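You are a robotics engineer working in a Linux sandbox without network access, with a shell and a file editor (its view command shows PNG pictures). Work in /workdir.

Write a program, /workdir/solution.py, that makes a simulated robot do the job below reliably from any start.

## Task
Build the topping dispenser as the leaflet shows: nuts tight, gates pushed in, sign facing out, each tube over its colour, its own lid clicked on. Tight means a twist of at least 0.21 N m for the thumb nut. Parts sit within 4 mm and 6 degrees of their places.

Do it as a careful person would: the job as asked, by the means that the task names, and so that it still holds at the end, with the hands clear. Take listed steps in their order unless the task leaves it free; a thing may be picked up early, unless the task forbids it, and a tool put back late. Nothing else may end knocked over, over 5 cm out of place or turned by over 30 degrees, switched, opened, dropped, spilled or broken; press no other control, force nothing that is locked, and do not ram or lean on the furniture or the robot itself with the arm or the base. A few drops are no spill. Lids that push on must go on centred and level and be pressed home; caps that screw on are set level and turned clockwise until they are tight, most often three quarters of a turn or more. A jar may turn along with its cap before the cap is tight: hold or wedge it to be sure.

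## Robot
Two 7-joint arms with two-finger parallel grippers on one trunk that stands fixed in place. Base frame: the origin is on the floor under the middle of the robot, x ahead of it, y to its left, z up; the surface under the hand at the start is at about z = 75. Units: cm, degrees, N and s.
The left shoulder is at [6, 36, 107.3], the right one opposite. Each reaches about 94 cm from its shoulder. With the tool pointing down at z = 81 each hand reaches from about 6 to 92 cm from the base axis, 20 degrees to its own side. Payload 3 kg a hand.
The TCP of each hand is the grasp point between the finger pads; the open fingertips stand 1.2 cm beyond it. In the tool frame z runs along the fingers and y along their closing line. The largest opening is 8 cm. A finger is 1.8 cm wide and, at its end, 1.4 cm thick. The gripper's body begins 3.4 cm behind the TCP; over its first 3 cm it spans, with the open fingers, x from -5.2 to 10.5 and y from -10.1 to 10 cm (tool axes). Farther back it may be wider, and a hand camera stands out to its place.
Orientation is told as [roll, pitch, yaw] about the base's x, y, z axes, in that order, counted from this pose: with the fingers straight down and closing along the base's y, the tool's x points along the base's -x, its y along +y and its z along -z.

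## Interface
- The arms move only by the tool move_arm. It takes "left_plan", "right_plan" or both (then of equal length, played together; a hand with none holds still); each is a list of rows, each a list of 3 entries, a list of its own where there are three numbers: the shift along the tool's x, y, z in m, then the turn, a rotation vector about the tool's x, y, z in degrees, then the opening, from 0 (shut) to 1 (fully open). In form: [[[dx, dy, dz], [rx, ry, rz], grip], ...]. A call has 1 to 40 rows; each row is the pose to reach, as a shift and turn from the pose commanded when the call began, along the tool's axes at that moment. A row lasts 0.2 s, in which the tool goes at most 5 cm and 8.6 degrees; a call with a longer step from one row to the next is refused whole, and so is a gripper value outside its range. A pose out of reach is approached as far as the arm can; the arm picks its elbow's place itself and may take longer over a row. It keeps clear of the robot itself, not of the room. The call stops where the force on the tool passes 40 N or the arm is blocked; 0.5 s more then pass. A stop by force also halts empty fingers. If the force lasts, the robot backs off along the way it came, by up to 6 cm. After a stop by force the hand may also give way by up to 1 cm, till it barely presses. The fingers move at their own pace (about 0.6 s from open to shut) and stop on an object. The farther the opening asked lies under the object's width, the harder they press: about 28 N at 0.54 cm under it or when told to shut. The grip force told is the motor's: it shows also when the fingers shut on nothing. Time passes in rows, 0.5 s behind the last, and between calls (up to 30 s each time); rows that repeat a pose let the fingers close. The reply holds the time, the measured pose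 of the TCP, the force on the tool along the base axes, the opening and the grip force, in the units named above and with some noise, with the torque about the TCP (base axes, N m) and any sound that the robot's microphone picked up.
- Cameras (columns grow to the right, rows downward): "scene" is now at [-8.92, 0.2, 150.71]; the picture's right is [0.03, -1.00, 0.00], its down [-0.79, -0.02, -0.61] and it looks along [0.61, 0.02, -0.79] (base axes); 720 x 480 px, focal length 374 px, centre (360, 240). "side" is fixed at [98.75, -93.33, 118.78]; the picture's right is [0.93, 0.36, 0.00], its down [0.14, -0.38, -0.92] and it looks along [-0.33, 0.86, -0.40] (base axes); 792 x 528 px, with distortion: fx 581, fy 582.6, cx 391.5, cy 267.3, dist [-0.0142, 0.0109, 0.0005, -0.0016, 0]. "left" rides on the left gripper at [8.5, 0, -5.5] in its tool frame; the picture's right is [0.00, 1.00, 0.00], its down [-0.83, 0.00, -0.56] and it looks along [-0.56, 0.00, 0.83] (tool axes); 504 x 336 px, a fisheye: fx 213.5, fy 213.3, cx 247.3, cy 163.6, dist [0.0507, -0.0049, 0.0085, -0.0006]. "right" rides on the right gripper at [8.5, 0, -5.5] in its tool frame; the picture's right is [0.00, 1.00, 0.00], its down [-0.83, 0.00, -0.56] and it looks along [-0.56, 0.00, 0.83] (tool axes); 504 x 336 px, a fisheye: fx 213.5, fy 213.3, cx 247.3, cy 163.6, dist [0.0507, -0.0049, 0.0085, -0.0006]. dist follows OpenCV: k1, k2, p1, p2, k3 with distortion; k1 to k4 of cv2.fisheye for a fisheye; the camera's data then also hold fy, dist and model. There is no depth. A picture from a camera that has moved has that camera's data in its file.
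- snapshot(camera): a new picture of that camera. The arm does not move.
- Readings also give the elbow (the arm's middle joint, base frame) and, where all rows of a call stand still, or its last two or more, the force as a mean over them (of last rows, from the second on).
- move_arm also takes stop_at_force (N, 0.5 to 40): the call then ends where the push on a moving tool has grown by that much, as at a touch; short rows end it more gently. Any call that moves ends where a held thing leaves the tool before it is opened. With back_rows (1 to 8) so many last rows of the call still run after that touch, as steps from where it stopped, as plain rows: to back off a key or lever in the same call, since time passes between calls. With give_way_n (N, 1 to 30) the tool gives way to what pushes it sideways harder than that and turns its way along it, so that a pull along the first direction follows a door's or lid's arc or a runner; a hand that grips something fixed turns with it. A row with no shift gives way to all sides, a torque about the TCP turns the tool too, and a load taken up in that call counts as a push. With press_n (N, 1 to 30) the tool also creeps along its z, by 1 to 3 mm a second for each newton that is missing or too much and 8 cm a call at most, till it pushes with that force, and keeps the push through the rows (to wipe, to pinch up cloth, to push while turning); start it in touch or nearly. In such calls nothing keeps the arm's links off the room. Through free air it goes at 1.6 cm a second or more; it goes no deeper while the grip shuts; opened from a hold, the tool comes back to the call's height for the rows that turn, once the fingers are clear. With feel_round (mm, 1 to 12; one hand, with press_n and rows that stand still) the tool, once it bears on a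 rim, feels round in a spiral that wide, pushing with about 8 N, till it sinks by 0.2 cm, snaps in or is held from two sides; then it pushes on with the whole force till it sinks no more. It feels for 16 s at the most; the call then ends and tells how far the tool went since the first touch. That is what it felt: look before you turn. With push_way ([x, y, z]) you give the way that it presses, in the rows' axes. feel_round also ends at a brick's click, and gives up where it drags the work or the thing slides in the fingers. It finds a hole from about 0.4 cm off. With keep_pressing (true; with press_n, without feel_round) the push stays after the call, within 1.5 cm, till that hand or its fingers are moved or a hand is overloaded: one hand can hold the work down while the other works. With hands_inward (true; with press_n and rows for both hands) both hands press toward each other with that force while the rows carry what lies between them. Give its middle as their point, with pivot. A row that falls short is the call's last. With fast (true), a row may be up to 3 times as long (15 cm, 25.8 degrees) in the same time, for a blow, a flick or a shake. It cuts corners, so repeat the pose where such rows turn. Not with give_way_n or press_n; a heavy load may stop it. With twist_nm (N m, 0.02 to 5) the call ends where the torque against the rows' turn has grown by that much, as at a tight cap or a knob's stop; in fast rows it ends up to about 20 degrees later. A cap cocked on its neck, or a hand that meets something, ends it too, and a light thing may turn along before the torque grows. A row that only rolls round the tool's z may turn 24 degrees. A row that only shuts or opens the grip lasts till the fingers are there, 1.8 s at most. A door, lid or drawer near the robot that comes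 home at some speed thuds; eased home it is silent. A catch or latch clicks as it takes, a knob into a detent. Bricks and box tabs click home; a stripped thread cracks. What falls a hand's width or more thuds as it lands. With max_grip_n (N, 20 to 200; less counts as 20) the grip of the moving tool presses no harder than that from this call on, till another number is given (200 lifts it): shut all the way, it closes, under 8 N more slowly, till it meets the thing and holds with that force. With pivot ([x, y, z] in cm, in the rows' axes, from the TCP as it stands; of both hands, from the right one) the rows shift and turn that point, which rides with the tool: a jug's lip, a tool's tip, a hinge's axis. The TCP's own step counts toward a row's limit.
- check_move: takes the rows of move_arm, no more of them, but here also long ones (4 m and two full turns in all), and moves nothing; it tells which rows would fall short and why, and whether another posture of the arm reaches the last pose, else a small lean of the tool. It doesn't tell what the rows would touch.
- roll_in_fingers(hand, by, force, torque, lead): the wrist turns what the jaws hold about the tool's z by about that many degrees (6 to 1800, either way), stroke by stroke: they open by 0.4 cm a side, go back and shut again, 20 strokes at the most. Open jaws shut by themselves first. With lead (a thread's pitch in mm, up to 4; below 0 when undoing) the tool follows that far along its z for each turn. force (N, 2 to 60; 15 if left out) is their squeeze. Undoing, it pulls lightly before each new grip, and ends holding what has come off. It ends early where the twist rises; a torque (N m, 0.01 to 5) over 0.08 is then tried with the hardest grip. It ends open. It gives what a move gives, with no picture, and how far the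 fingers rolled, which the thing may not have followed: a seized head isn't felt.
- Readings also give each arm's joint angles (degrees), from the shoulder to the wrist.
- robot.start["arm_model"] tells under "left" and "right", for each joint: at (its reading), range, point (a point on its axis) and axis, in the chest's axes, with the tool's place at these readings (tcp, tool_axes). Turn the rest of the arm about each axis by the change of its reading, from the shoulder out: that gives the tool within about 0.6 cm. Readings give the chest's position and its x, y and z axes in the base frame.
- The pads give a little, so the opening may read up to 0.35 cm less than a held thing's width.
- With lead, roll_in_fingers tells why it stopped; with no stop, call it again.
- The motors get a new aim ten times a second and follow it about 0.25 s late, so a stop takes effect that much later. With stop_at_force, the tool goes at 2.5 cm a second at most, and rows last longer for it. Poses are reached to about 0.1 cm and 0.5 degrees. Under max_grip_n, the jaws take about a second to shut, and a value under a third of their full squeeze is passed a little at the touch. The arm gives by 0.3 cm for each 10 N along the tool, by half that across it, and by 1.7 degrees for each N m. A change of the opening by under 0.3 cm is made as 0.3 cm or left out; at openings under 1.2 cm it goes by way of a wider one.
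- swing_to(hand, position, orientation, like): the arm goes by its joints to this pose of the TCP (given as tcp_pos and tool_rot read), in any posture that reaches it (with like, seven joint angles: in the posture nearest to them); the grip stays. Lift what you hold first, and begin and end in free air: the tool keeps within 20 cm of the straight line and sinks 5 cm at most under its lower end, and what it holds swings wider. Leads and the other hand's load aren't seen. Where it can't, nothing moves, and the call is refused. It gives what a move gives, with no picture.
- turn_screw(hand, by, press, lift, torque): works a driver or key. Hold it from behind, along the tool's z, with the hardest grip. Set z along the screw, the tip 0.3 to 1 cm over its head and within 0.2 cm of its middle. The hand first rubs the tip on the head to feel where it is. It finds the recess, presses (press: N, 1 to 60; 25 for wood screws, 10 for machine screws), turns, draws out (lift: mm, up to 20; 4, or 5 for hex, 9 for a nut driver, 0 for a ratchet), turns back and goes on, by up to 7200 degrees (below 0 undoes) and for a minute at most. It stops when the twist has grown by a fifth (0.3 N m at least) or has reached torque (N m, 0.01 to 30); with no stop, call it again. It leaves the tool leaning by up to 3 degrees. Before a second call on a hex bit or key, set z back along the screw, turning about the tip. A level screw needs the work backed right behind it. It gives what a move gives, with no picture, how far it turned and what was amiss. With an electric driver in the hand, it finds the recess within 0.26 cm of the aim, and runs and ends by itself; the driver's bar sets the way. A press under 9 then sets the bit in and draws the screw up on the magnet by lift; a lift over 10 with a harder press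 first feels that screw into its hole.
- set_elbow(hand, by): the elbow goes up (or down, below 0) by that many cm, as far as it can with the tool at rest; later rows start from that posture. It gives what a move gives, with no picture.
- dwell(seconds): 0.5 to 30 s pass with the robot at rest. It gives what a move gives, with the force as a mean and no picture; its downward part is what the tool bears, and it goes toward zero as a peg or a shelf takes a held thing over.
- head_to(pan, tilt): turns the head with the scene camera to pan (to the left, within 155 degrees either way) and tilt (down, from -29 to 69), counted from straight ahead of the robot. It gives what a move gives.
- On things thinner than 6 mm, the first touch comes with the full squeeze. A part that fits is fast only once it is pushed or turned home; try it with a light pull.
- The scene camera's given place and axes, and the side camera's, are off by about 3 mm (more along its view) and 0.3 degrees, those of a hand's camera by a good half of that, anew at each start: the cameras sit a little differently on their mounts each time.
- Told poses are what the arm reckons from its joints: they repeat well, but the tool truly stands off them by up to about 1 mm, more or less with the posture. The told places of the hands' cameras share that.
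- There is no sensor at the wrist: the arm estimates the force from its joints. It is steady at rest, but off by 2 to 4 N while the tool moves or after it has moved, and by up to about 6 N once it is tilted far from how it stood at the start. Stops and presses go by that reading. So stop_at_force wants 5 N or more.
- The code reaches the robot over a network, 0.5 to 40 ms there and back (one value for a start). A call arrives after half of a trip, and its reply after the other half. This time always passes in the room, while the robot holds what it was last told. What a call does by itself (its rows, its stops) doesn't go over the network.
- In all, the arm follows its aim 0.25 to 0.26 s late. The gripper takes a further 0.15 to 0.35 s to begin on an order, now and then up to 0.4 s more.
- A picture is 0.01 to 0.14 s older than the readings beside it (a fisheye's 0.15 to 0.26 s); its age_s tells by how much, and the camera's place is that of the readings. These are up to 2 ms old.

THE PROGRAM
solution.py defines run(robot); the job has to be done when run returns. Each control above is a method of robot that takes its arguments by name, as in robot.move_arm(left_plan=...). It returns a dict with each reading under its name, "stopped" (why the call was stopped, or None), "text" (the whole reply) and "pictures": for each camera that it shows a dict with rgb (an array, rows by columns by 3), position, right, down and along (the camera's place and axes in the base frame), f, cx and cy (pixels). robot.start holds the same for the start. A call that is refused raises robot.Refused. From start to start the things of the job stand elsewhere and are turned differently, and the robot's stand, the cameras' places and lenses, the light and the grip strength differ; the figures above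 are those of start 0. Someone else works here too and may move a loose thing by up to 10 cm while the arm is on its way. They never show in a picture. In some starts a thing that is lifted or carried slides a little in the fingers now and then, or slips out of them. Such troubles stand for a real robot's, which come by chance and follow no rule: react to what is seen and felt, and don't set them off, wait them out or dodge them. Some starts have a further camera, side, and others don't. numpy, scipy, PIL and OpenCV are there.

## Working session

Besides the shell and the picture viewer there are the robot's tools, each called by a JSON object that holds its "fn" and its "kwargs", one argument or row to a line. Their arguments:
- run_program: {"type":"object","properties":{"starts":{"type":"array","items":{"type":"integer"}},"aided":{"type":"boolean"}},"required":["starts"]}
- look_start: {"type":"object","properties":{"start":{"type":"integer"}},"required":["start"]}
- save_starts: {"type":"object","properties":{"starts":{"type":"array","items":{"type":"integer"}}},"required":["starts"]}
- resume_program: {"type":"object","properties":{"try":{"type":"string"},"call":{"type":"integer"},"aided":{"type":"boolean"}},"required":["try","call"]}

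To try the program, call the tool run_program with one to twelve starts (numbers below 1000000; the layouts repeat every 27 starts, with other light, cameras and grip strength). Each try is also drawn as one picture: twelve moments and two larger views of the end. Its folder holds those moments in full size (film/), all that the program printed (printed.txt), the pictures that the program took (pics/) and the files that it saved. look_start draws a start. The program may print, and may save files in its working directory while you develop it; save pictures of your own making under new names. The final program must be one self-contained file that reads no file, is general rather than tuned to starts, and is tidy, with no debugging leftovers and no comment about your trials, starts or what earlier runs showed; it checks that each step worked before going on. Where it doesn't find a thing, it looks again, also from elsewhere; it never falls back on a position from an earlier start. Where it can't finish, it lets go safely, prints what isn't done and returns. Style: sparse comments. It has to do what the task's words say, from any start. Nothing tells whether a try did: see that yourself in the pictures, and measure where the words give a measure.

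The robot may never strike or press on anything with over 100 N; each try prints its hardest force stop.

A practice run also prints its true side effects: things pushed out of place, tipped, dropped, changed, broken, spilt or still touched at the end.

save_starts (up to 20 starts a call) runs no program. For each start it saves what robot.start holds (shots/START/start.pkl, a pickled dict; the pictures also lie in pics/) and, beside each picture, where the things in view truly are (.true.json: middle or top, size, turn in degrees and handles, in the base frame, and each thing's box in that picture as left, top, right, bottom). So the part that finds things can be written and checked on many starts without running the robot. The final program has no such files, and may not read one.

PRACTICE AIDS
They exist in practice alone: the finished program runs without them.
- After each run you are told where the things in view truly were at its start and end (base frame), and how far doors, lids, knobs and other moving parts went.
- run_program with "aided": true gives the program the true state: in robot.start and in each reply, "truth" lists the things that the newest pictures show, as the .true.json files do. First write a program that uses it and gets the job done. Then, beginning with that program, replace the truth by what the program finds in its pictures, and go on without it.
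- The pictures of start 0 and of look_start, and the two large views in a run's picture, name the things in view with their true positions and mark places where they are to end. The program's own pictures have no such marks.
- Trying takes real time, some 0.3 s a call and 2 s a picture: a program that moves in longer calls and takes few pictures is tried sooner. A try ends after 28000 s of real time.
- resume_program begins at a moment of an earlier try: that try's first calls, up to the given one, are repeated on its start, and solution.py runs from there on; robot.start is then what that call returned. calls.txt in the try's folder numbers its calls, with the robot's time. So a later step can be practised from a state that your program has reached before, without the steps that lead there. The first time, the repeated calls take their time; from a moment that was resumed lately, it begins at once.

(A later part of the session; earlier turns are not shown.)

```bash
cd /workdir && cat src/90_run.py src/20_parts.py
```

```text
# ---------------------------------------------------------------- the leaflet's steps

ATTEMPTS = 10
SIGN_TRIES = sorted(np.linspace(-0.52, 0.52, 9), key=abs)
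OUTLINES = {TRAY: HALF_BUILT, BRIDGE: HALF_BUILT, TUBE: BUILT}


class Builder(Worker):
    def __init__(self, robot):
        super().__init__(robot)
        self.fitted = {}

    def survey(self):
        tour = self.tour()
        for hand, views in tour.items():
            align_with_fingertips(views)
            hand.mount = inverse(views[0].tool) @ views[0].pose
            hand.grey = np.median([view.grey for view in views], axis=0)
            for view in views:
                view.grey = hand.grey
        views = sum(tour.values(), [])
        bench = Bench(views)
        bench.things += bench.search(LARGE + SMALL, views, bench.things)
        self.bench = self.rig.bench = bench
        for kind in (Counter(LARGE + SMALL) - Counter(thing.kind for thing in bench.things)).elements():
            missing = Thing(kind, bench.table.pose)
            self.find_again(missing)
            bench.things.append(missing)
        holder = bench.the(HOLDER)
        bench.things.append(Thing(SIGN, holder.pose @ IN_HOLDER, parent=holder))
        for hand, own in tour.items():
            own += self.look_round(hand, bench.the(STAND).centre + (0, 10 * hand.side, 0))
        views = sum(tour.values(), [])
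        for thing in bench.every(*LARGE, *SMALL):
            self.refit(thing, views)
        calibrate(list(tour.values()), bench.things)
        for hand, own in tour.items():
            log("mount", difference(np.eye(4), inverse(hand.mount) @ inverse(own[0].tool) @ own[0].pose), len(own))  #DEV
            hand.mount = inverse(own[0].tool) @ own[0].pose
        tubes = sorted(bench.every(TUBE), key=lambda tube: pinkness(tube, views, bench.things))
        for tube, flavour in zip(tubes, ("green", "brown", "pink")):
            tube.flavour = flavour
        self.planner = Planner(self.rig)

    def draw_post(self, draw):
        """Slides the stand by a post, lifting that end a little so that it doesn't dig in. Tells whether it did."""
        rig, stand = self.rig, self.bench.the(STAND)
        for _ in range(3):
            draw = replace(draw, start=stand.pose)
            if np.linalg.norm(post_of(draw.poses[-1], draw.side) - post_of(stand.pose, draw.side)) < 0.7:
                return True
            hand, path = self.planner.post_grip(draw)
            if not hand or self.planner.in_the_way(draw.poses, 0.5):
                break
            rig.make_ready(hand)
            rig.travel(hand, raised(path[0], 9), FULLY_OPEN)
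            if self.confirm(stand, hand):
                rig.set_jaws(hand, 4)
                if rig.move(hand, path[0], 0.5, stop_at_force=8) and apart(hand.pose, path[0])[0] > 0.5:
                    raise Trouble("the fingers met something beside the post")
                rig.set_jaws(hand, 0)
                log("  draw", draw.course.__name__, hand.name, P(stand.pose), P(draw.poses[-1]), hand.gap)  #DEV
                if abs(hand.gap - POST_WIDTH) < 0.5:
                    rig.play({hand: [raised(tool, POST_LIFT) for tool in path[:1] * 2 + path] + path[-1:] * 2})
                    self.bench.relocate(stand, draw.poses[-1])
                rig.set_jaws(hand, 4)
                rig.move(hand, raised(hand.pose, 6), 1)
                self.measure_stand(hand)
                return post_travel(stand.pose, draw.poses[-1]) < 8
        return False

    def keep_within_reach(self, outline, reserved):
        for thing in self.bench.loose:
            if self.planner.shut_in(thing, outline):
                self.clear_away(thing, reserved)

    def place_stand(self):
        """Brings the stand to where both hands will reach its front, clearing its way first."""
        stand, planner = self.bench.the(STAND), self.planner
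        for _ in range(5):
            if planner.in_reach(stand.pose, 0.5) and planner.finished(stand.pose).holder_move(0.7):
                break
            draws, blocking = planner.stand_move()
            planner.dispenser.pose = draws[-1].goal
            log(" stand", P(stand.pose), [(d.course.__name__, d.side, P(d.poses[-1])) for d in draws], [thing.kind.name for thing in blocking])  #DEV
            reserved = [Thing(STAND, pose) for pose in passed_by(draws)[::-3]]
            for thing in sorted(blocking, key=lambda each: each.kind not in LARGE):
                if thing in planner.in_the_way(passed_by(draws)):
                    self.clear_away(thing, reserved)
            self.keep_within_reach(HALF_BUILT, reserved)
            for draw in draws:
                if not self.draw_post(draw):
                    break
        else:
            raise Trouble("the stand doesn't come within reach")
        planner.dispenser.pose = stand.pose

    def read_sign(self, sign, holder):
        """Measures where the sign stands and which way it faces."""
        views = self.look_round(self.nearer_hand(sign.centre), sign.centre)
        if not self.refit(holder, views):
            self.find_again(holder)
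        blockers = self.bench.blockers(sign)
        labels = [colourfulness(holder.pose @ turn(z=yaw) @ IN_HOLDER, views, blockers) for yaw in (0, 180)]
        log("  labels", labels)  #DEV
        if labels[1] > labels[0]:
            self.bench.relocate(holder, holder.pose @ turn(z=180))
            self.holder_home = None if self.holder_home is None else self.holder_home @ turn(z=180)
        self.refit(sign, views)

    def clamp_sign(self, sign, stand):
        """Takes the sign between both hands, as one hand round it would not fit under the bridge."""
        rig, wide = self.rig, self.planner.sign_team(stand.pose, 1)
        for hand in rig.hands:
            rig.park(hand)
        for hand in rig.hands:
            rig.travel(hand, raised(sign.pose @ wide[hand], 4), FULLY_OPEN)
        if not self.refit(sign, [rig.look(hand) for hand in rig.hands], FIXED, FAINT):
            raise Trouble("the sign isn't where it was")
        if rig.carry(wide, between(raised(sign.pose, 4), sign.pose, 0.4, 5), stop_at_force=8):
            raise Trouble("the fingers met something beside the sign")
        slack = self.squeeze(wide, sign)
        for wider in (0.5, 0.2, 0, -0.1, -0.2):
            team = self.planner.sign_team(stand.pose, wider)
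            rig.carry(team, [sign.pose] * 3)
            log("  squeeze", wider, self.squeeze(team, sign) - slack, [hand.gap for hand in team])  #DEV
            if wider <= 0 and self.squeeze(team, sign) - slack > 6:
                return team
        rig.carry(wide, [sign.pose] * 2)
        raise Trouble("the sign isn't between the fingers")

    def squeeze(self, team, sign):
        return np.mean([np.sign(offset[0, 3]) * hand.reading("contact_force") @ sign.pose[:3, 0]
                        for hand, offset in team.items()])

    def lead_sign(self, team, sign, seat, ends, **options):
        """Moves the sign till its two ends stand off their places as given. Tells how far it stops above that."""
        _, askew, aslant = np.degrees((ends[1] - ends[-1]) / SIGN_LENGTH)
        goal = sign.pose = seat.pose() @ shift(*(ends[1] + ends[-1]) / 2) @ turn(y=-aslant, z=askew)
        changes = {hand: difference(hand.pose, goal @ offset) for hand, offset in team.items()}
        self.rig.play({hand: [nudged(hand.pose, change * k / 8) for k in range(1, 9)] for hand, change in changes.items()},
                      **options)
        return max(hand.pose[2, 3] - (goal @ offset)[2, 3] for hand, offset in team.items())

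    def walk_in(self, team, sign, seat, first):
        """Lets the sign into its slot end by end, trying each at several places across the mouth."""
        ends = {side: np.array([-0.3 * first, 0, seat.depth + 0.4]) for side in (first, -first)}
        lead = partial(self.lead_sign, team, sign, seat, ends)
        for end in ends.values():
            for across in SIGN_TRIES:
                end[1] = across
                lead()
                end[2] = seat.depth - 0.6
                short = lead(stop_at_force=7)
                log("  sign", first, across, short, self.squeeze(team, sign), [hand.reading("contact_force") for hand in team])  #DEV
                if short < 0.3:
                    break
                end[2] = seat.depth + 0.4
                lead()
            else:
                return False
            ends[1][0] = ends[-1][0] = 0.07 * first
        ends[1][::2] = ends[-1][::2] = 0, 0.12
        return lead(stop_at_force=9) < 0.5

    def lower_sign(self, team, sign, seat):
        """Carries the sign to a slot and lets it in. Tells whether it is seen there."""
        rig = self.rig
        path = rig.route(team, raised(sign.pose, 2), seat.pose(3), sign)
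        if path is None:
            return False
        rig.carry(team, between(sign.pose, raised(sign.pose, 2), 0.4, 5) + path)
        sign.parent = None
        for first in (1, -1, 1):
            held = sign.pose = seat.pose(seat.depth + 0.7)
            rig.carry(team, [held] * 4)
            views = [rig.look(hand) for hand in team]
            self.refit(seat.parent, views, least=SURE)
            self.refit(sign, views, CLAMPED, SEEN, own_axes=True)
            if (self.walk_in({hand: inverse(sign.pose) @ held @ team[hand] for hand in team}, sign, seat, first)
                    and self.sticking_out(sign, seat, [rig.look(hand) for hand in team]) < 0.7):
                sign.parent = seat.parent
                return True
        return False

    def fit_sign(self):
        rig, planner = self.rig, self.planner
        sign, holder, stand = map(self.bench.the, (SIGN, HOLDER, STAND))
        self.measure_stand(*rig.hands)
        self.read_sign(sign, holder)
        if not planner.sign_in_reach(sign.pose, 0.4):
            self.relay(holder, lambda: planner.holder_move(1.5, 0.9, 0.4))
            self.read_sign(sign, holder)
        team = self.clamp_sign(sign, stand)
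        for seat in (Seat(stand, IN_CLIPS, 1.2), Seat(holder, IN_HOLDER, 1.0)):
            if self.lower_sign(team, sign, seat):
                break
        wide = planner.sign_team(stand.pose, 1)
        for _ in range(2):
            rig.carry(wide, [sign.pose] * 2)
        rig.carry(wide, between(sign.pose, sign.pose @ shift(0, -0.5, 5), 0.7, 5))
        sign.pose = seat.pose()
        if sign.parent is not stand or not any(self.in_place(sign, hand) for hand in team):
            raise Trouble("the sign isn't in its clips")

    def return_holder(self):
        if self.holder_home is not None:
            grasp = self.fetch(self.bench.the(HOLDER), partial(self.planner.site, pose=self.holder_home))
            self.put_down(grasp.hand, grasp.goal)

    def fit(self, kind, place, parent, offset, depth, finish=None, **options):
        parent = self.bench.the(STAND) if parent is STAND else self.fitted[parent]
        seat, thing = Seat(parent, shift(*offset), depth, **options), self.fitted.get((kind, place))
        if thing and not self.in_place(thing, self.nearer_hand(thing.centre), seat.stiff):
            del self.fitted[kind, place]
            thing.parent = None
            self.find_again(thing)
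        if (kind, place) not in self.fitted:
            if kind in OUTLINES:
                self.keep_within_reach(OUTLINES[kind], [])
            self.rig.heard = ""
            self.fitted[kind, place] = self.install([each for each in self.bench.every(kind) if not each.parent
                                                     and each.flavour in (None, FLAVOURS[place + 1])], seat)
        if finish:
            finish(self.fitted[kind, place])

    def steps(self):
        def step(kind, *arguments, **options):
            return kind.name, partial(self.fit, kind, *arguments, **options)

        yield "finding the parts", self.survey
        yield "stand", self.place_stand
        yield step(TRAY, 0, STAND, (0, ROW_Y, BASE_TOP), 0.4)
        for k in COLUMNS:
            yield step(CUP, k, (TRAY, 0), (k * PITCH, 0, TRAY_FLOOR), 0.5)
        yield step(BRIDGE, 0, STAND, (0, ROW_Y, POST_TOP), 2.3)
        for k in SIDES:
            yield step(NUT, k, (BRIDGE, 0), (k * POST_X, 0, 1.2), 1.12, self.tighten, stiff=1.1)
        for k in COLUMNS:
            yield step(VALVE, k, (BRIDGE, 0), (k * PITCH, 0, -1), 2.2)
        for k in COLUMNS:
            yield step(GATE, k, (VALVE, k), (0, -0.65, 2.76), 5.03, axis=(0, 1, 0), gripping=True)
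        for k in COLUMNS:
            yield step(TUBE, k, (VALVE, k), (0, 0, 4.04), 1.46)
        for k, lid in zip(COLUMNS, LIDS):
            yield step(lid, 0, (TUBE, k), (0, 0, 8.4), 0.8, self.click, stiff=0.15)
        yield "sign", self.fit_sign
        yield "putting the sign's holder back", self.return_holder

    def persist(self, step):
        self.blanks.clear()
        for hand in self.rig.hands:
            hand.failures.clear()
        for attempt in range(ATTEMPTS):
            try:
                if attempt and self.planner:
                    self.recover()
                return step()
            except Exception:
                log("TROUBLE", sys.exc_info()[1] if sys.exc_info()[0] is Trouble else traceback.format_exc())  #DEV
                if attempt == ATTEMPTS - 1:
                    raise

    def withdraw(self):
        for hand, action in itertools.product(self.rig.hands, (self.set_aside, self.lower_load, self.rig.park)):
            with contextlib.suppress(Trouble):
                action(hand)

    def build(self):
        steps = list(self.steps())
        for number, (name, step) in enumerate(steps):
            if skip(self, name): continue  #DEV
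            try:
                self.persist(step)
            except Exception as trouble:
                print(f"Stopped, because {trouble}. Not done: {', '.join(name for name, _ in steps[number:])}.")
                break
        if self.bench:
            self.withdraw()


def run(robot):
    Builder(robot).build()


# ---------------------------------------------------------------- the kit

SIDES = (-1, 1)
COLUMNS = (-1, 0, 1)
PITCH = 7.6
ROW_Y = 0.7
POST_X = 14.0
CLIP_Y = -4.9
BASE_TOP = 1.6
POST_TOP = 9.4
TRAY_FLOOR = 0.4
NUT_HEIGHT = 1.77
SIGN_LENGTH = 18
BRIDGE_TOP = POST_TOP + 1.2
FLAVOURS = ("brown", "pink", "green")


@dataclass(frozen=True)
class Grip:
    """Where the TCP goes on a part, how wide the part is there, and the hand's turns about the part's z."""
    centre: tuple
    width: float
    yaws: tuple = (0,)
    cost: float = 0.0
    play: float = 1.6
    pitches: tuple = (-180, 180)
    rough: bool = False  # good only for moving the part on the table
    slant: tuple = (0, 0, 0)  # of the grip's axes against the part's


@dataclass(eq=False)
class Kind:
    name: str
    shape: Shape
    period: int = 360  # of its symmetry about z, 0 if it is round
    grips: tuple = ()
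    tipped: tuple = ()  # other ways to lie than upright
    rights_itself: tuple = ()  # tilts from which it drops to a less tipped way to lie
    leads: tuple = ((0, 0, 0),)  # the points that enter its seat first
    twins: tuple = ()  # turns after which it looks nearly the same
    deck: float = None  # the height at which a fallen part may lie on it

    @cached_property
    def symmetries(self):
        return [turn(z=yaw) for yaw in range(0, 360, self.period or 15)]

    @cached_property
    def propped(self):
        """Evenly spread ways to lean on something."""
        step, most = (8, 40) if self.shape.radius > 6 else (30 if self.period else 12, 180)
        return [self.resting(turn(x=tilt) @ turn(z=spin)) for tilt in spread(0, most, step)[1:]
                for spin in np.arange(0, self.period or 1, step / max(np.sin(np.radians(tilt)), 0.01))]

    def resting(self, rotation):
        return shift(z=-apply(rotation, self.shape.skin)[:, 2].min()) @ rotation

    def tilted(self, pose, tilt):
        """A pose on the table like the given one, but with another tilt."""
        return raised(self.resting(pose @ turn(*tilt_axis(pose) * (tilt - tilt_of(pose)))), TABLE_Z)

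    def less_tipped(self, pose):
        """The poses in which a part that is turned back from this one may be let go, the most upright first."""
        ups = np.array([(way @ symmetry)[2, :3] for way in self.tipped for symmetry in self.symmetries])
        tilts = [tilt for tilt in map(round, map(tilt_of, self.tipped))
                 if tilt < tilt_of(pose) - 20 and (ups @ self.tilted(pose, tilt)[2, :3]).max() > 0.98]
        tilts += [tilt for tilt in self.rights_itself if tilt < tilt_of(pose) - 50]
        return [self.tilted(pose, tilt) for tilt in sorted({0, *tilts})]

    def settled(self, pose):
        return self.tilted(pose, max(tilt for tilt in (0, *map(tilt_of, self.tipped)) if tilt < tilt_of(pose) + 5))


@dataclass(eq=False)
class Thing:
    kind: Kind
    pose: np.ndarray
    score: float = 1.0
    flavour: str = None
    parent: "Thing" = None

    @property
    def centre(self):
        return apply(self.pose, self.kind.shape.centre)

    def distance(self, points):
        return self.kind.shape.distance(apply(inverse(self.pose), points))

    def is_near(self, other):
        return np.linalg.norm(self.centre - other.centre) < 0.9 * min(self.kind.shape.radius, 3.5)

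    def surface(self, count=10000):
        return apply(self.pose, thinned(self.kind.shape.skin, count))


def span(half, middle=0.0):
    return middle - half, middle + half


def stand_shape():
    rib, clip = (BASE_TOP, BASE_TOP + 0.4), (BASE_TOP, 2.8)
    solids = [Box(span(15.74), span(6.03), (0, 1.43), "black")]
    for side in SIDES:
        solids += [Round((BASE_TOP, POST_TOP), 0.9, at=(side * POST_X, ROW_Y)),
                   Round((POST_TOP, 11.65), 0.37, at=(side * POST_X, ROW_Y)),
                   Box(span(6.05), span(0.14, ROW_Y + side * 4.05), rib),
                   Box(span(0.14, side * 11.85), span(2.5, ROW_Y), rib),
                   Box(span(0.15, side * 9.25), span(0.62, CLIP_Y), clip)]
        solids += [Box(span(0.84, side * 8.26), span(0.16, CLIP_Y + cheek * 0.46), clip) for cheek in SIDES]
    return Shape(solids)


def tray_shape():
    solids = [Box(span(11.2), span(3.4), (0, 0.28), "grey", drawn=False)]
    solids += [Round((0.28, 0.72), 2.94, bore=2.67, at=(k * PITCH, 0)) for k in COLUMNS]
    for side, (half, z) in itertools.product(SIDES, ((3.42, (0.2, 0.7)), (3.55, (0.7, 1.2)), (3.66, (1.2, 1.6)))):
        solids += [Box(span(7.8 + half), span(0.05, side * half), z, drawn=False),
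                   Box(span(0.05, side * (7.8 + half)), span(half), z, drawn=False)]
    return Shape(solids, [rectangle(7.8 + half, half, z, 0.3) for half, z in ((3.77, 1.6), (3.58, 1.6), (3.32, 0.28))])


def bridge_shape():
    ribs = [Box(span(0.125, k * PITCH + side * 2.645), span(2.2), (1.2, 1.6), drawn=False)
            for k in COLUMNS for side in SIDES]
    holes = [(k * PITCH, 0, 1.15, -9) for k in COLUMNS] + [(side * POST_X, 0, 0.45, -9) for side in SIDES]
    return Shape([Box(span(15.7), span(2.8), (0, 1.2), "wood", holes=holes)] + ribs)


def valve_shape():
    return Shape([Round((0, 2.2), 1.06), Box(span(2.4), span(2.5), (2.2, 2.66), "grey"),
                  *[Box((side * 1.59, side * 2.4), span(2.5), (2.66, 3.52)) for side in SIDES],
                  Box(span(2.4), span(2.5), (3.52, 4.04), "grey"), Round((4.04, 5.5), 2.06, bore=1.6)], step=0.2)


def sign_shape():
    labels = [Box(span(2.8, 6 * k), (-0.23, -0.2), (1.4, 2.5), colour, drawn=False)
              for k, colour in enumerate(FLAVOURS, -1)]
    back = Box(span(SIGN_LENGTH / 2), (0.19, 0.2), (1.4, 2.5), "grey", drawn=False)
    return Shape([Box(span(SIGN_LENGTH / 2), span(0.2), (0, 2.6)), back, *labels], step=0.2)


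def cup_shape():
    return Shape([Round((0, 0.33), 2.45), Round((0.33, 3.15), 2.45, "grey", bore=2.16)], step=0.2)


def gate_shape():
    return Shape([Box(span(1.39), (-1.85, 2.88), (0, 0.7), "orange"),
                  Box(span(1.39), (2.88, 3.19), (0.17, 0.53), drawn=False),
                  Box(span(1.36), (-3.18, -1.85), (0, 2.53), "orange")],
                 [segment((-1.39, 3.19, z), (1.39, 3.19, z), 0.2) for z in (0.17, 0.53)], step=0.2)


def tube_shape(spout="filled", filling="filled"):
    return Shape([Round((0, 1.85), 1.48, spout), Round((1.85, 3.05), (1.48, 2.45), spout),
                  Round((3.05, 7.5), 2.45, filling), Round((7.5, 8.9), 2.45), Round((8.9, 9.1), 2.45, "grey")],
                 [circle(0, 0, 3.05, 2.45, 0.2)], step=0.2)


def lid_shape(colour):
    return Shape([Round((0, 0.7), 2.79, colour, bore=2.5), Round((0.7, 1.37), 2.79, colour)], step=0.2)


def holder_shape():
    rails = [Box(span(6), (side * 0.35, side * 0.94), (0.56, 1.56), "wood") for side in SIDES]
    return Shape([Box(span(6), span(2.2), (0, 0.56), "wood")] + rails)


def outline_shape(top):
    return Shape([Box(span(15.7), span(2.8, ROW_Y), (POST_TOP, 12.4)), Box(span(10.4), span(2.8, ROW_Y), (12.4, top))],
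                 step=2)


def axial_grips(width, *heights, yaws=(0,)):
    return tuple(Grip((0, 0, z), width, yaws, 0.3 * k) for k, z in enumerate(heights))


def round_grips(width, *heights):
    """Grips on the axis, and one short of it for a part that is hard to reach."""
    return axial_grips(width, *heights) + (Grip((0.9, 0, heights[1]), width, (0,), 5, 1.6, (30, 60), True),)


def turning_grips(width, *heights):
    """Slanted grips just short of the axis, with which a flat round part can be stood on its rim."""
    return tuple(Grip((0.3 * side, 0, z), width, (0,), 1, 1.6, tuple(sorted((38 * side, 150 * side))), True)
                 for z in heights for side in SIDES)


def makeshift_grips(thing):
    """Level grips from all sides on a part as it lies. It may turn as the fingers shut."""
    skin, rotation, grips = thing.surface(), thing.pose[:3, :3], []
    grid = np.stack(np.meshgrid(*map(spread, skin.min(0), skin.max(0), [0.12] * 3)), -1).reshape(-1, 3)
    body = grid[thing.distance(grid) < 0.05] - thing.pose[:3, 3]
    low, high = body[:, 2].min(), body[:, 2].max()
    for tips, yaw in itertools.product((high - 0.9, (low + high) / 2 - 0.45), range(0, 180, 15)):
        upper = body[body[:, 2] > tips] @ turn(z=yaw)[:3, :3]
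        middle = upper[:, 0].mean()
        x, y, z = upper[np.abs(upper[:, 0] - middle) < 0.9].T
        width, core = np.ptp(y), y[(np.abs(x - middle) < 0.3) & (z > tips + 0.3)]
        if width < 7 and len(core) and np.ptp(y[z > tips + 0.3]) > width - 0.15:
            centre = apply(turn(z=yaw), (middle, y.min() + width / 2, tips + 1.25))
            grips.append(Grip(tuple(centre), width, (yaw, yaw + 180), 3 * (width - np.ptp(core)), min(1.6, 8 - width),
                              (-52, 52), True, tuple(rotvec(rotation.T))))
    return grips


ON_SIDE, UPSIDE_DOWN = turn(x=90), turn(x=180)
ACROSS = (90, 270)
STAND = Kind("stand", stand_shape(), deck=BASE_TOP)
TRAY = Kind("crumb tray", tray_shape(), 180,
            tuple(Grip((x, 3.6, z), 0.3, (0, 180), z + abs(x)) for x in (0, -4, 4, -8, 8) for z in (1.95, 2.15)),
            deck=TRAY_FLOOR)
BRIDGE = Kind("bridge", bridge_shape(), 180,
              axial_grips(5.6, 1.4, 1.7) + tuple(Grip((x, 0, z), 5.54, ACROSS, z + x / 4, 0.66)
                                                for x in (0, PITCH) for z in (2.46, 2.6, 2.7)),
              leads=((-POST_X, 0, 0), (POST_X, 0, 0)), deck=1.2)
CUP = Kind("cup", cup_shape(), 0, round_grips(4.9, 2.95, 3.25, 2.0, 1.3), (ON_SIDE, UPSIDE_DOWN), (15, 30, 105))
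NUT = Kind("thumb nut", Shape([Round((0.4, NUT_HEIGHT), 1.46, "black", bore=0.39), Round((0, 0.4), 0.9)], step=0.2), 0,
           axial_grips(2.95, 1.6, 1.95) + turning_grips(2.95, 1.7, 0.1), (ON_SIDE, UPSIDE_DOWN), (15, 30, 105))
VALVE = Kind("valve body", valve_shape(), 180,
             (Grip((0, 0, 5.5), 4.1, range(0, 180, 15), pitches=(0, 0)), Grip((0, 0, 5.72), 4.1, range(0, 180, 15), 0.3),
              Grip((0, 0, 3.7), 4.8, (90,), -3), Grip((0, 0, 3.7), 5.0, cost=-3),
              Grip((0, 0, 2.3), 4.8, (90,), 2, rough=True)),
             tuple(turn(*axis) for tilt in (56, 90, 103) for axis in ((tilt, 0), (0, tilt))) + (UPSIDE_DOWN,),
             twins=(turn(z=90),))
GATE = Kind("slide gate", gate_shape(), 360,
            (Grip((0, -2.9, 2.0), 2.8, ACROSS), Grip((0, -2.5, 1.9), 2.8, ACROSS, 0.3),
             Grip((0, -3.4, 2.0), 2.8, ACROSS, 1.5), Grip((0, -2.52, 2.4), 1.35, (0, 180), 0.5),
             *[Grip((0.5 * side, -2.52, 2.4), 1.35, (0, 180), 2, rough=True) for side in SIDES],
             *[Grip((0, -1.4, z), 2.8, ACROSS, 2, rough=True) for z in (1.7, 0.2)]),
            (turn(y=90), turn(y=-90), turn(x=90), turn(x=-160)), (15, 30, 70), ((-1.4, 3.2, 0), (1.4, 3.2, 0)))
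TUBE = Kind("tube", tube_shape(), 0, round_grips(5.0, 7.4, 8.4, 6.0, 4.6), (ON_SIDE,))
TUBE_SHAPES = {flavour: tube_shape(flavour, "black" if flavour == "brown" else flavour) for flavour in FLAVOURS}
LIDS = [Kind(f"{colour} lid", lid_shape(colour), 0, round_grips(5.6, 1.4, 1.7) + turning_grips(5.6, -0.3),
             (ON_SIDE, UPSIDE_DOWN), (15, 30)) for colour in FLAVOURS]
SIGN = Kind("sign", sign_shape(), 360, (Grip((0, 0, 2.6), 0.4, (0, 180)),), (turn(x=90), turn(x=-90)))
HOLDER = Kind("sign holder", holder_shape(), 360,
              tuple(Grip((0, 0, z), 1.9, (0, 180), cost, pitches=(-20, 20)) for z, cost in ((1.95, 0), (2.2, 0.5))))
IN_HOLDER = shift(z=0.6)
RACK_FLOOR = 0.65
RACK_HOLES = [(8.2 * k, y, radius, RACK_FLOOR) for k in COLUMNS for y, radius in ((4, 1.64), (-4, 1.25))]
RACK = Kind("rack", Shape([Box(span(11.5), span(7), (0, 2.75), "wood", holes=RACK_HOLES)]), deck=2.75)
LEAFLET = Kind("leaflet", Shape([Box(span(21), (0, 0.1), (0.5, 30.5), "grey")],
                                [segment((x, 0, 1.3), (x, 0, 27.4), 0.6) for x in (-10.1, 0, 10.1)]
                                + [segment((-20, 0, z), (20, 0, z), 0.6) for z in (10, 18.7, 27.4)], step=0.6))
LEAFLET_LEAN = turn(x=-30)
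EASEL_FOOT = Kind("easel", Shape([Box(span(21), (0, 18.5), (0, 0.5))], step=1), deck=0.5)
TABLE_HALF = np.array([40.5, 60.0])
TABLE = Kind("table", Shape([Box(*map(span, TABLE_HALF), (-0.1, 0), "grey")], step=1.5), 180, deck=0)
ELBOW_ROOM = Kind("room for a hand", Shape([Round((-5, 10), 11)], step=3))
HALF_BUILT, BUILT = Kind("half a dispenser", outline_shape(13.9)), Kind("dispenser", outline_shape(22.4))
WALL = Kind("wall", Shape([Box(span(150), (0, 40), (0, 100))], step=10))
```

```bash
cd /workdir && cat src/60_plan.py; cat build.py
```

```text
# ---------------------------------------------------------------- planning

PITCHES = [0] + [side * angle for angle in (10, 15, 20, 30, 38, 41, 45, 52, 60, 75, 90, 105, 120, 130, 150) for side in SIDES]
FIXTURES = (LEAFLET, EASEL_FOOT, RACK)
FURNITURE = (*FIXTURES, HOLDER, SIGN)
IN_CLIPS = shift(0, CLIP_Y, BASE_TOP)
SIGN_SPAN, SIGN_LEAN, SIGN_SPLAY = 14.15, 26.5, 6
BRACES = ((PITCH, ROW_Y, 13.9, 0), (14.3, -4.6, BASE_TOP, 0.3), (POST_X, ROW_Y, 12.4, 1.5))  # x, y, z and a cost
BRACE_GAP = 1.5
MOST_INWARD = 60
POST_GRIP_Z, POST_WIDTH, POST_LIFT = 8.9, 1.8, 0.4


@dataclass
class Seat:
    """Where a part belongs on its parent, how deep it goes in along which of its axes, and how much of that is stiff."""
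    parent: Thing
    offset: np.ndarray
    depth: float
    stiff: float = 0.0
    axis: tuple = (0, 0, -1)
    gripping: bool = False
    hands: list = None

    def pose(self, short=0.0):
        return self.parent.pose @ self.offset @ shift(*-short * np.array(self.axis))

    def hover(self, hand, height=6):
        return raised(self.pose(self.depth + 1.5) @ inverse(hand.hold), height)

    @property
    def way(self):
        return self.pose()[:3, :3] @ self.axis


@dataclass
class Grasp:
    """A way to bring a part to a goal: take is the tool in the part's frame, hold the part in the tool's."""
    cost: float
    hand: Hand
    grip: Grip
    take: np.ndarray
    hold: np.ndarray
    goal: np.ndarray


@lru_cache(maxsize=8192)
def tool_on_part(grip, yaw, pitch):
    return turn(*grip.slant) @ pointing_down(grip.centre, yaw, pitch)


class Site:
    """A pose in which a part is taken or put, with the best tool pose there for each way of holding it."""

    def __init__(self, rig, thing, pose, most_lean=60, ignored=(), foreseen=(), makeshift=False):
        self.rig, self.part, self.most_lean = rig, Thing(thing.kind, pose), most_lean
        self.things = [rig.bench.wall, *rig.bench.others(thing, *rig.bench.riders(thing), *ignored), *foreseen]
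        self.hands, self.run_up, self.exact = rig.hands, [np.zeros(3)], False
        self.grips = makeshift_grips(self.part) if makeshift else thing.kind.grips
        self.turns = pose @ np.array(thing.kind.symmetries[:1 if makeshift else None])
        self.stance = lru_cache(maxsize=None)(self.stance)

    def strain(self, hand, tool, spare=0.4):
        if lean_of(tool) > self.most_lean + 3 or hand not in self.hands:
            return np.inf
        joints, slack = hand.posture(tool)[:2]
        if joints[0] > MOST_INWARD or slack < spare or (slack := min(slack, hand.slack(raised(tool, 12)))) < spare:
            return np.inf
        failures = [angle for distance, angle in (apart(pose, tool) for pose in hand.failures) if distance < 3]
        if len(failures) > 2:
            return np.inf
        return ((lean_of(tool) / 20) ** 2 + 1.5 / (slack + 0.5) + abs(joints[6]) / 400
                + max(-hand.side * tool[1, 3], 0) / 20 + sum(1 + 5 * ramp(angle, 90, 0) for angle in failures))

    def crowding(self, hand, tool, gap):
        own = hand.balls(tool, gap)
        if over_table(own) < 0.1 or (not hand.load and self.rig.rooms(own, [self.part])[0] < 0.1):
            return np.inf
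        if self.rig.rooms(np.vstack([own[::9], own[-ARM_BALLS:]]), self.things).min() < 0.35:
            return np.inf
        own = np.vstack([own + (*offset, 0) for offset in self.run_up])
        rooms = self.rig.rooms(own, self.things)
        other = self.rig.other(hand)
        if rooms.min() < 0.35 or self.rig.arms_apart({hand: raised(tool, 20), other: other.rest}) < 2:
            return np.inf
        above = np.vstack([coarse(own) + (0, 0, height, 0) for height in range(0, 26, 3)])
        approach = self.rig.rooms(above, self.rig.bench.every(LEAFLET)).min()
        return np.inf if approach < 0.2 else (np.maximum(2 - rooms, 0) ** 2).sum() + (3 - approach) ** 2 / 2

    def stance(self, hand, grip, yaw, pitch):
        best = np.inf, None
        if not grip.pitches[0] <= pitch <= grip.pitches[1] or (grip.rough and self.exact):
            return best
        tools = self.turns @ tool_on_part(grip, yaw, pitch)
        tools = tools[tools[:, 2, 2] < -np.cos(np.radians(self.most_lean + 3))]
        for strain, k in sorted((self.strain(hand, tool, 0.05 if grip.rough else 0.4), k) for k, tool in enumerate(tools)):
            if strain >= best[0]:
                break
            cost = strain + self.crowding(hand, tools[k], grip.width + grip.play)
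            if cost < best[0]:
                best = cost, tools[k]
        return best

    def open_to(self, hand):
        return any(self.stance(hand, grip, yaw, pitch)[1] is not None
                   for pitch in PITCHES for grip in self.grips for yaw in grip.yaws)

    def open(self):
        return any(map(self.open_to, self.hands))

    def takers(self):
        return list(filter(self.open_to, self.hands))


def post_of(stand, side):
    return apply(stand, (side * POST_X, ROW_Y, POST_GRIP_Z))


def post_travel(start, goal):
    return sum(np.linalg.norm(post_of(goal, side) - post_of(start, side)) for side in SIDES)


def swivelled(pose, pivot, angle):
    return shift(*pivot) @ turn(z=angle) @ shift(*-pivot) @ pose


def heel_of(stand, side):
    """The point about which the stand turns while its other end is lifted."""
    return apply(stand, (side * 16.8, 0, POST_GRIP_Z))


def towed(stand, side, goal):
    """The stand's poses as a post is drawn straight till that end is where it is in the goal."""
    way, poses = np.zeros(3), [stand]
    for _ in range(3):
        way += heel_of(goal, side) - heel_of(poses[-1], side)
        poses, count = [stand], int(np.linalg.norm(way)) + 1
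        for _ in range(count):
            post = post_of(poses[-1], side)
            lever = post - heel_of(poses[-1], -side)
            spin = np.cross(lever, way / count)[2] / (lever @ lever)
            poses.append(shift(*way / count) @ swivelled(poses[-1], post, np.degrees(spin)))
    return poses


def swung(stand, side, goal):
    """The stand's poses as a post is led round the far end till the stand is turned like the goal."""
    angle = wrapped(yaw_of(goal) - yaw_of(stand))
    return [swivelled(stand, heel_of(stand, -side), part) for part in np.linspace(0, angle, int(abs(angle) / 2) + 2)]


@dataclass
class Draw:
    """One move of the stand by the post on one side."""
    course: callable
    side: int
    start: np.ndarray
    goal: np.ndarray

    @cached_property
    def poses(self):
        return self.course(self.start, self.side, self.goal)


def passed_by(draws):
    return [pose for draw in draws for pose in draw.poses]


class Planner:
    """Chooses grasps, stopovers and the stand's place. It moves nothing."""

    def __init__(self, rig):
        self.rig, self.bench = rig, rig.bench
        self.dispenser = Thing(BUILT, self.bench.the(STAND).pose)

    def site(self, thing, pose=None, most_lean=60, **company):
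        return Site(self.rig, thing, thing.pose if pose is None else pose, most_lean, **company)

    def imagined(self, things):
        """A planner for a bench with other things on it."""
        rig = copy.copy(self.rig)
        rig.bench = copy.copy(self.bench)
        rig.bench.things = things
        return Planner(rig)

    def finished(self, stand, outline=BUILT):
        return self.imagined([*self.bench.every(*FURNITURE), Thing(STAND, stand), Thing(outline, stand)])

    def shut_in(self, thing, outline):
        """Whether a loose part can be got at now, but not once the dispenser has grown to this outline."""
        later = self.finished(self.dispenser.pose, STAND if thing.kind is CUP else outline)
        return not later.site(thing, None, 50).open() and self.site(thing, ignored=self.bench.loose).open()

    def target(self, thing, seat):
        site = self.site(thing, seat.pose(), 20)
        site.exact = True
        if seat.gripping:
            seat.hands = site.hands = seat.hands or self.pushers(thing, seat)
            site.run_up = np.outer(spread(-seat.depth - 1, 0, 2.1), seat.way)
        return site

    def pushers(self, thing, seat):
        """The hands that can push a part into its seat while the other one holds the stand."""
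        grip, hands = thing.kind.grips[0], []
        for hand in self.rig.hands:
            tool = max((seat.pose() @ pointing_down(grip.centre, yaw) for yaw in grip.yaws), key=hand.slack)
            if any(True for _ in self.braces(self.rig.other(hand), seat, inverse(tool) @ seat.pose(), 1.3)):
                hands.append(hand)
        return hands or self.rig.hands

    def grasp(self, source, target):
        best = None
        for pitch, grip, hand in itertools.product(PITCHES, source.grips, self.rig.hands):
            least_lean = 0 if any(grip.slant) else abs(abs(pitch) - tilt_of(target.part.pose))
            for yaw in grip.yaws:
                bound = (best.cost if best else 1000) - grip.cost
                if least_lean <= target.most_lean + 3 and (least_lean / 20) ** 2 < bound:
                    first, take = source.stance(hand, grip, yaw, pitch)
                    second, put = target.stance(hand, grip, yaw, pitch) if first < bound else (np.inf, None)
                    if first + second < bound:
                        best = Grasp(first + second + grip.cost, hand, grip, inverse(source.part.pose) @ take,
                                     inverse(put) @ target.part.pose, target.part.pose)
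        return best

    def resting_places(self, thing, rest, near, reserved=(), teams=()):
        """Free poses on the table that a hand of each team reaches."""
        kind = self.bench.whole(thing)
        things = [self.bench.wall, *self.bench.others(thing, *self.bench.riders(thing)), *reserved]
        for point in self.bench.free_spots(thing, near, reserved, 3 if tilt_of(rest) < 1 else 6):
            if all(any(hand.slack(pointing_down(point + 4 * UP)) > 0.5 for hand in team) for team in teams):
                for yaw in range(0, max(kind.period, 1) if tilt_of(rest) < 1 else 360, 30):
                    pose = shift(*point) @ turn(z=yaw) @ rest
                    skin = apply(pose, thinned(kind.shape.skin, 150))
                    if on_table(self.bench.table, skin, 4) and self.rig.rooms(balls(skin, 0.01), things).min() > 1.5:
                        yield pose

    def righting(self, thing, pose):
        """A move that leaves a tipped part less tipped where it lies."""
        site = self.site(thing, pose)
        return next(filter(None, (self.grasp(site, self.site(thing, goal)) for goal in thing.kind.less_tipped(pose))), None)

    def stopover(self, thing, target=None, reserved=(), makeshift=False):
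        """A move to a place on the table from which the target is in reach, or where the part can be righted."""
        source, kind = self.site(thing, makeshift=makeshift), thing.kind
        teams = [site.takers() for site in (source, target) if site]
        near = [thing.centre, target.part.centre if target else (55, thing.centre[1], TABLE_Z)]
        if tilt_of(thing.pose) > 20:
            near += [(55, thing.centre[1] / 2, TABLE_Z)]
        foreseen = [] if target else [self.dispenser]
        tilt = tilt_of(thing.pose)
        rests = [turn(*tilt_axis(pose) * tilt_of(pose)) for pose in kind.less_tipped(thing.pose)]
        rests += [way for way in kind.tipped if abs(tilt_of(way) - tilt) <= 20]
        for rest in [kind.resting(rest) for rest in rests if tilt - tilt_of(rest) < (75 if makeshift else 105)]:
            options = []
            for count, pose in zip(range(500), self.resting_places(thing, rest, near, reserved, teams)):
                site = self.site(thing, pose, foreseen=foreseen)
                first = second = self.grasp(source, site)
                if first and tilt_of(kind.settled(pose)) > 40:
                    second = self.righting(thing, kind.settled(pose))
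                elif first and target and tilt_of(thing.pose) < 20:
                    second = self.grasp(site, target)
                if second:
                    options.append((first.cost + second.cost + 0.1 * len(options), first))
                if len(options) >= max(6 - count // 15, 1):
                    break
            if options:
                return min(options, key=lambda option: option[0])[1]
        return None if makeshift else self.stopover(thing, target, reserved, True)

    def vacancy(self, thing, reserved):
        """A place for a large part, and the fewest small ones that have to leave it."""
        loose, source, options = self.bench.loose, self.site(thing), []
        bare = self.imagined(self.bench.others(*loose))
        for pose in bare.resting_places(thing, np.eye(4), [thing.centre], reserved, [source.takers()]):
            place = Thing(thing.kind, pose)
            options.append((place, [other for other in loose if place.distance(other.surface(40)).min() < 2]))
        for place, tenants in sorted(options, key=lambda option: len(option[1])):
            if self.grasp(source, self.site(thing, place.pose, ignored=tenants, foreseen=[self.dispenser])):
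                return place, tenants
        raise Trouble(f"there is no place to put the {thing.kind.name} aside")

    def parking(self, hand):
        """A free place on the table for a hand's load as it is held."""
        thing = hand.load
        rests = [np.eye(4), *map(thing.kind.resting, thing.kind.tipped)]
        for rest in sorted(rests, key=lambda rest: lean_of(rest @ inverse(hand.hold))):
            for pose in itertools.islice(self.resting_places(thing, rest, [thing.centre], teams=[[hand]]), 400):
                for symmetry in thing.kind.symmetries:
                    site, tool = self.site(thing, pose @ symmetry), pose @ symmetry @ inverse(hand.hold)
                    if site.strain(hand, tool) < np.inf and site.crowding(hand, raised(tool, 0.3), hand.gap + 1) < 5:
                        return pose @ symmetry
        raise Trouble(f"there is no place to put the {thing.kind.name} down")

    def crowders(self, thing):
        """The fewest loose neighbours that have to go before a thing can be taken."""
        near = sorted((other for other in self.bench.loose if other is not thing),
                      key=lambda other: np.linalg.norm(other.centre - thing.centre) - other.kind.shape.radius)
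        groups = [group for count in range(4) for group in itertools.combinations(near[:5], count)]
        return next((group for makeshift in (False, True) if self.site(thing, ignored=near, makeshift=makeshift).open()
                     for group in groups if self.site(thing, ignored=group, makeshift=makeshift).open()), ())

    def braces(self, hand, seat, hold, least_room):
        """Poses in which a hand's fingertips bear on the dispenser, clear of the other hand as it fills a seat."""
        rig, stand = self.rig, self.bench.the(STAND).pose
        start, end = [seat.pose(short) @ inverse(hold) for short in (seat.depth + 1.5, -0.5)]
        push = [raised(start, 6), start, *between(start, end, 3.6, 5), raised(end, 4)]
        pusher = np.vstack([coarse(rig.other(hand).balls(tool, 5)) for tool in push])
        middle, things, options = apply(inverse(stand), end[:3, 3])[0], [self.bench.wall, *self.bench.things], []
        for (x, y, z, cost), side, yaw, pitch in itertools.product(BRACES, SIDES, range(0, 360, 30), range(-60, 61, 15)):
            tool = stand @ pointing_down((side * x, y, z), yaw, pitch) @ shift(0.9 * np.sign(pitch), 0, -FINGERTIP)
            if min(hand.slack(tool), hand.slack(raised(tool, 8))) > 1 and abs(side * x - middle) > 3:
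                own = np.vstack([coarse(hand.balls(raised(tool, height), BRACE_GAP)) for height in (0, 3)])
                if (room := min(clearance(own, pusher), 4)) > least_room:
                    lever = 3 * (abs(side * x - middle) > 16)
                    options.append((cost + lever + 6 / room + (pitch / 45) ** 2 + 1 / hand.slack(tool), tool))
        for _, tool in sorted(options, key=lambda option: option[0]):
            own = hand.balls(raised(tool, 0.4), BRACE_GAP)
            if min(over_table(own), *rig.rooms(own, things)) > 0.9 and rig.free_above(own, things, 0.6):
                yield tool

    def sign_team(self, stand, wider=0.0):
        """The tools in the sign's frame as the backs of two open fingers press on its ends, clear of the bridge."""
        ends = {hand: hand.side * np.sign(stand[1, 0]) for hand in self.rig.hands}
        return {hand: pointing_down((end * (SIGN_SPAN + wider), -1.25, 2.75), 90 - end * SIGN_SPLAY, -SIGN_LEAN)
                for hand, end in ends.items()}

    def stand_slack(self, stand):
        """The least reach that the arms have to spare in the steps, with the stand in this pose."""
        slack = min(hand.slack(raised(stand @ IN_CLIPS @ offset, height))
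                    for hand, offset in self.sign_team(stand).items() for height in (0, 8))
        for x, z in itertools.product((-POST_X, 0, POST_X), (4, 30)):
            if slack > 0:
                tool = pointing_down(apply(stand, (x, 0, z)))
                slack = min(slack, max(hand.slack(tool) for hand in self.rig.hands) - 2)
        return slack

    def in_reach(self, stand, room):
        """Whether the hands have reach and room to spare for building on a stand in this pose."""
        if self.stand_slack(stand) < room + 0.3:
            return False
        tools = {hand: stand @ IN_CLIPS @ offset for hand, offset in self.sign_team(stand).items()}
        own = np.vstack([hand.balls(tool, FULLY_OPEN) for hand, tool in tools.items()])
        things = [self.bench.wall, *self.bench.every(LEAFLET, RACK)]
        turning = np.vstack([circle(*post_of(stand, side) + 7 * UP, 10.8, 2)[:, :3] for side in SIDES])
        return (self.rig.rooms(np.vstack([own, balls(turning, 0.1)]), things).min() > room
                and self.rig.arms_apart(tools) > 1 + room)

    def post_grip(self, draw):
        """A hand and its path that lead a post through a draw, closing along the way."""
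        posts = np.array([post_of(pose, draw.side) for pose in draw.poses])
        headings = [np.degrees(np.arctan2(y, x)) for x, y, _ in np.gradient(posts, axis=0)]
        things = [self.bench.wall, *self.bench.every(*FURNITURE, TUBE)]
        for pitch, hand, yaw in itertools.product((0, -15, 15, -30, 30), self.rig.hands, (-90, 90)):
            path = [pointing_down(post, heading + yaw, pitch) for post, heading in zip(posts, headings)]
            checked = path[::3] + [path[-1], raised(path[0], 8), raised(path[-1], 8)]
            if (all(hand.slack(tool) > 0.8 for tool in checked)
                    and all(self.rig.rooms(hand.balls(tool, 4), things).min() > 0.8 for tool in checked)):
                return hand, path
        return None, None

    def in_the_way(self, poses, margin=1.5):
        things = self.bench.others(self.bench.the(STAND))
        skins = [thing.surface(int(12 * thing.kind.shape.radius)) for thing in things]
        points, base = np.vstack(skins), STAND.shape.solids[0]
        room = np.min([base.distance(apply(inverse(pose), points) * (1, 1, 0)) for pose in poses[::-3]], axis=0)
        owners = np.repeat(np.arange(len(things)), list(map(len, skins)))
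        before = base.distance(apply(inverse(poses[0]), points) * (1, 1, 0))
        return list({things[k].parent or things[k]: k for k in owners[room < np.minimum(margin, before - 0.2)]})

    def passable(self, poses, kinds=FURNITURE):
        return not any(thing.kind in kinds for thing in self.in_the_way(poses))

    def stand_ways(self, first, goals):
        """Ways that begin with the given draws and go on to a goal, with the parts in their way, the easiest first."""
        start = first[-1].poses[-1] if first else self.bench.the(STAND).pose
        queue = sorted((post_travel(start, goal), k, side, None) for k, goal in enumerate(goals) for side in SIDES)
        while queue:
            length, k, side, way = heapq.heappop(queue)
            if way:
                yield way
                continue
            tow = Draw(towed, side, start, goals[k])
            draws = [*first, tow, Draw(swung, -side, tow.poses[-1], goals[k])]
            if self.passable(passed_by(draws), FIXTURES):
                blocking = self.in_the_way(passed_by(draws))
                cost = length + sum(45 if thing.kind is HOLDER else 5 + 2 * thing.kind.shape.radius for thing in blocking)
                heapq.heappush(queue, (cost, k, side, (draws, blocking)))

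    def openings(self, stand, goals):
        """Draws that may bring the stand out of a tight spot, beginning with none."""
        def possible(course, start, ends):
            draws = [Draw(course, side, start, end) for end in ends for side in SIDES]
            return [draw for draw in draws if self.passable(draw.poses) and self.post_grip(draw)[0]]

        def swings(start):
            return possible(swung, start, [start @ turn(z=way * angle) for angle in (25, 50, 80) for way in SIDES])

        yield []
        tows = possible(towed, stand, [shift(*12 * turn(z=yaw)[:3, 0]) @ stand for yaw in range(90, 271, 45)])
        ways = [[draw] for draw in tows + swings(stand)] + [[tow, swing] for tow in tows for swing in swings(tow.poses[-1])]
        yield from sorted(ways, key=lambda way: 40 * len(way) + min(post_travel(way[-1].poses[-1], goal) for goal in goals))

    def stand_move(self):
        """Draws that bring the stand within reach, and the parts to clear away before."""
        stand = self.bench.the(STAND).pose
        poses = [shift(x, y, stand[2, 3]) @ turn(z=side * 90 + yaw) for x in np.arange(45, 77, 1.5)
                 for y in range(-24, 25, 2) for side in SIDES for yaw in range(-30, 31, 10)]
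        for room in (1.5, 0.9):
            goals, unfit = [pose for pose in poses if self.in_reach(pose, room) and self.passable([stand, pose])], set()
            for first in self.openings(stand, goals) if goals else ():
                for draws, blocking in self.stand_ways(first, goals):
                    if id(draws[-1].goal) not in unfit and all(self.post_grip(draw)[0] for draw in draws):
                        if self.finished(draws[-1].goal).holder_move(min(room, 1.2)):
                            return draws, blocking
                        unfit.add(id(draws[-1].goal))
        raise Trouble("there is no place for the stand")

    def sign_in_reach(self, pose, room):
        """Whether both hands can take the sign in this pose and bring it over the clips."""
        stand, sign = self.bench.the(STAND).pose, self.bench.the(SIGN)
        things = [self.bench.wall, *self.bench.others(sign, self.bench.the(HOLDER))]
        tools = {hand: pose @ offset for hand, offset in self.sign_team(stand, 1).items()}
        return (all(hand.slack(raised(tool, height)) > room for hand, tool in tools.items() for height in (0, 6))
                and all(self.rig.rooms(hand.balls(tool, FULLY_OPEN), things).min() > room for hand, tool in tools.items())
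                and self.rig.arms_apart(tools) > 1.2 + room
                and all(self.rig.free_above(hand.balls(tool, FULLY_OPEN), things, 0.7 * room) for hand, tool in tools.items())
                and self.rig.route(self.sign_team(stand), raised(pose, 2), raised(stand @ IN_CLIPS, 3), sign) is not None)

    def holder_move(self, *rooms):
        """A move of the holder that brings the sign within reach of both hands, with as much room as can be."""
        holder, stand = self.bench.the(HOLDER), self.bench.the(STAND).pose
        source, sign = self.site(holder), inverse(holder.pose) @ self.bench.the(SIGN).pose
        skin = thinned(self.bench.whole(holder).shape.skin, 150)
        turns = [turn(z=90 * np.sign(stand[1, 0]) + yaw) for yaw in sorted(range(-40, 41, 8), key=abs)]
        points = [point for point in self.bench.free_spots(holder, [holder.centre], (), 1.5)
                  if all(np.linalg.norm(point - hand.shoulder) < 95 for hand in self.rig.hands)]
        for room, point, rotation in itertools.product(rooms if source.open() else (), points, turns):
            pose = shift(*point) @ rotation
            if (self.sign_in_reach(pose @ sign, room) and self.rig.rooms(balls(apply(pose, skin), 0.01), source.things).min() > 1
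                    and (grasp := self.grasp(source, self.site(holder, pose)))):
                return grasp
        return None
"""python build.py [final] [extra.py]: concatenates src/*.py; lines ending in #DEV are kept only in practice builds."""
import sys,glob,re
final='final' in sys.argv
text=''.join(open(f).read() for f in sorted(glob.glob('/workdir/src/[0-9]*.py')))
if final: text=''.join(l for l in text.splitlines(True) if not l.rstrip().endswith('#DEV'))
else:
    text='import os\nos.environ.update(OPENBLAS_NUM_THREADS="1", OMP_NUM_THREADS="1")\n'+text
    text+=open('/workdir/dev/harness.py').read()
    for f in sys.argv[1:]: text+='RESUME = pickle.loads(%r)\n'%open(f,'rb').read() if f.endswith('.pkl') else 'LAST = %s\n'%f if f.isdigit() else open(f).read()
compile(text,'solution.py','exec'); open('/workdir/solution.py','w').write(text); print(len(text.splitlines()),'lines')
```

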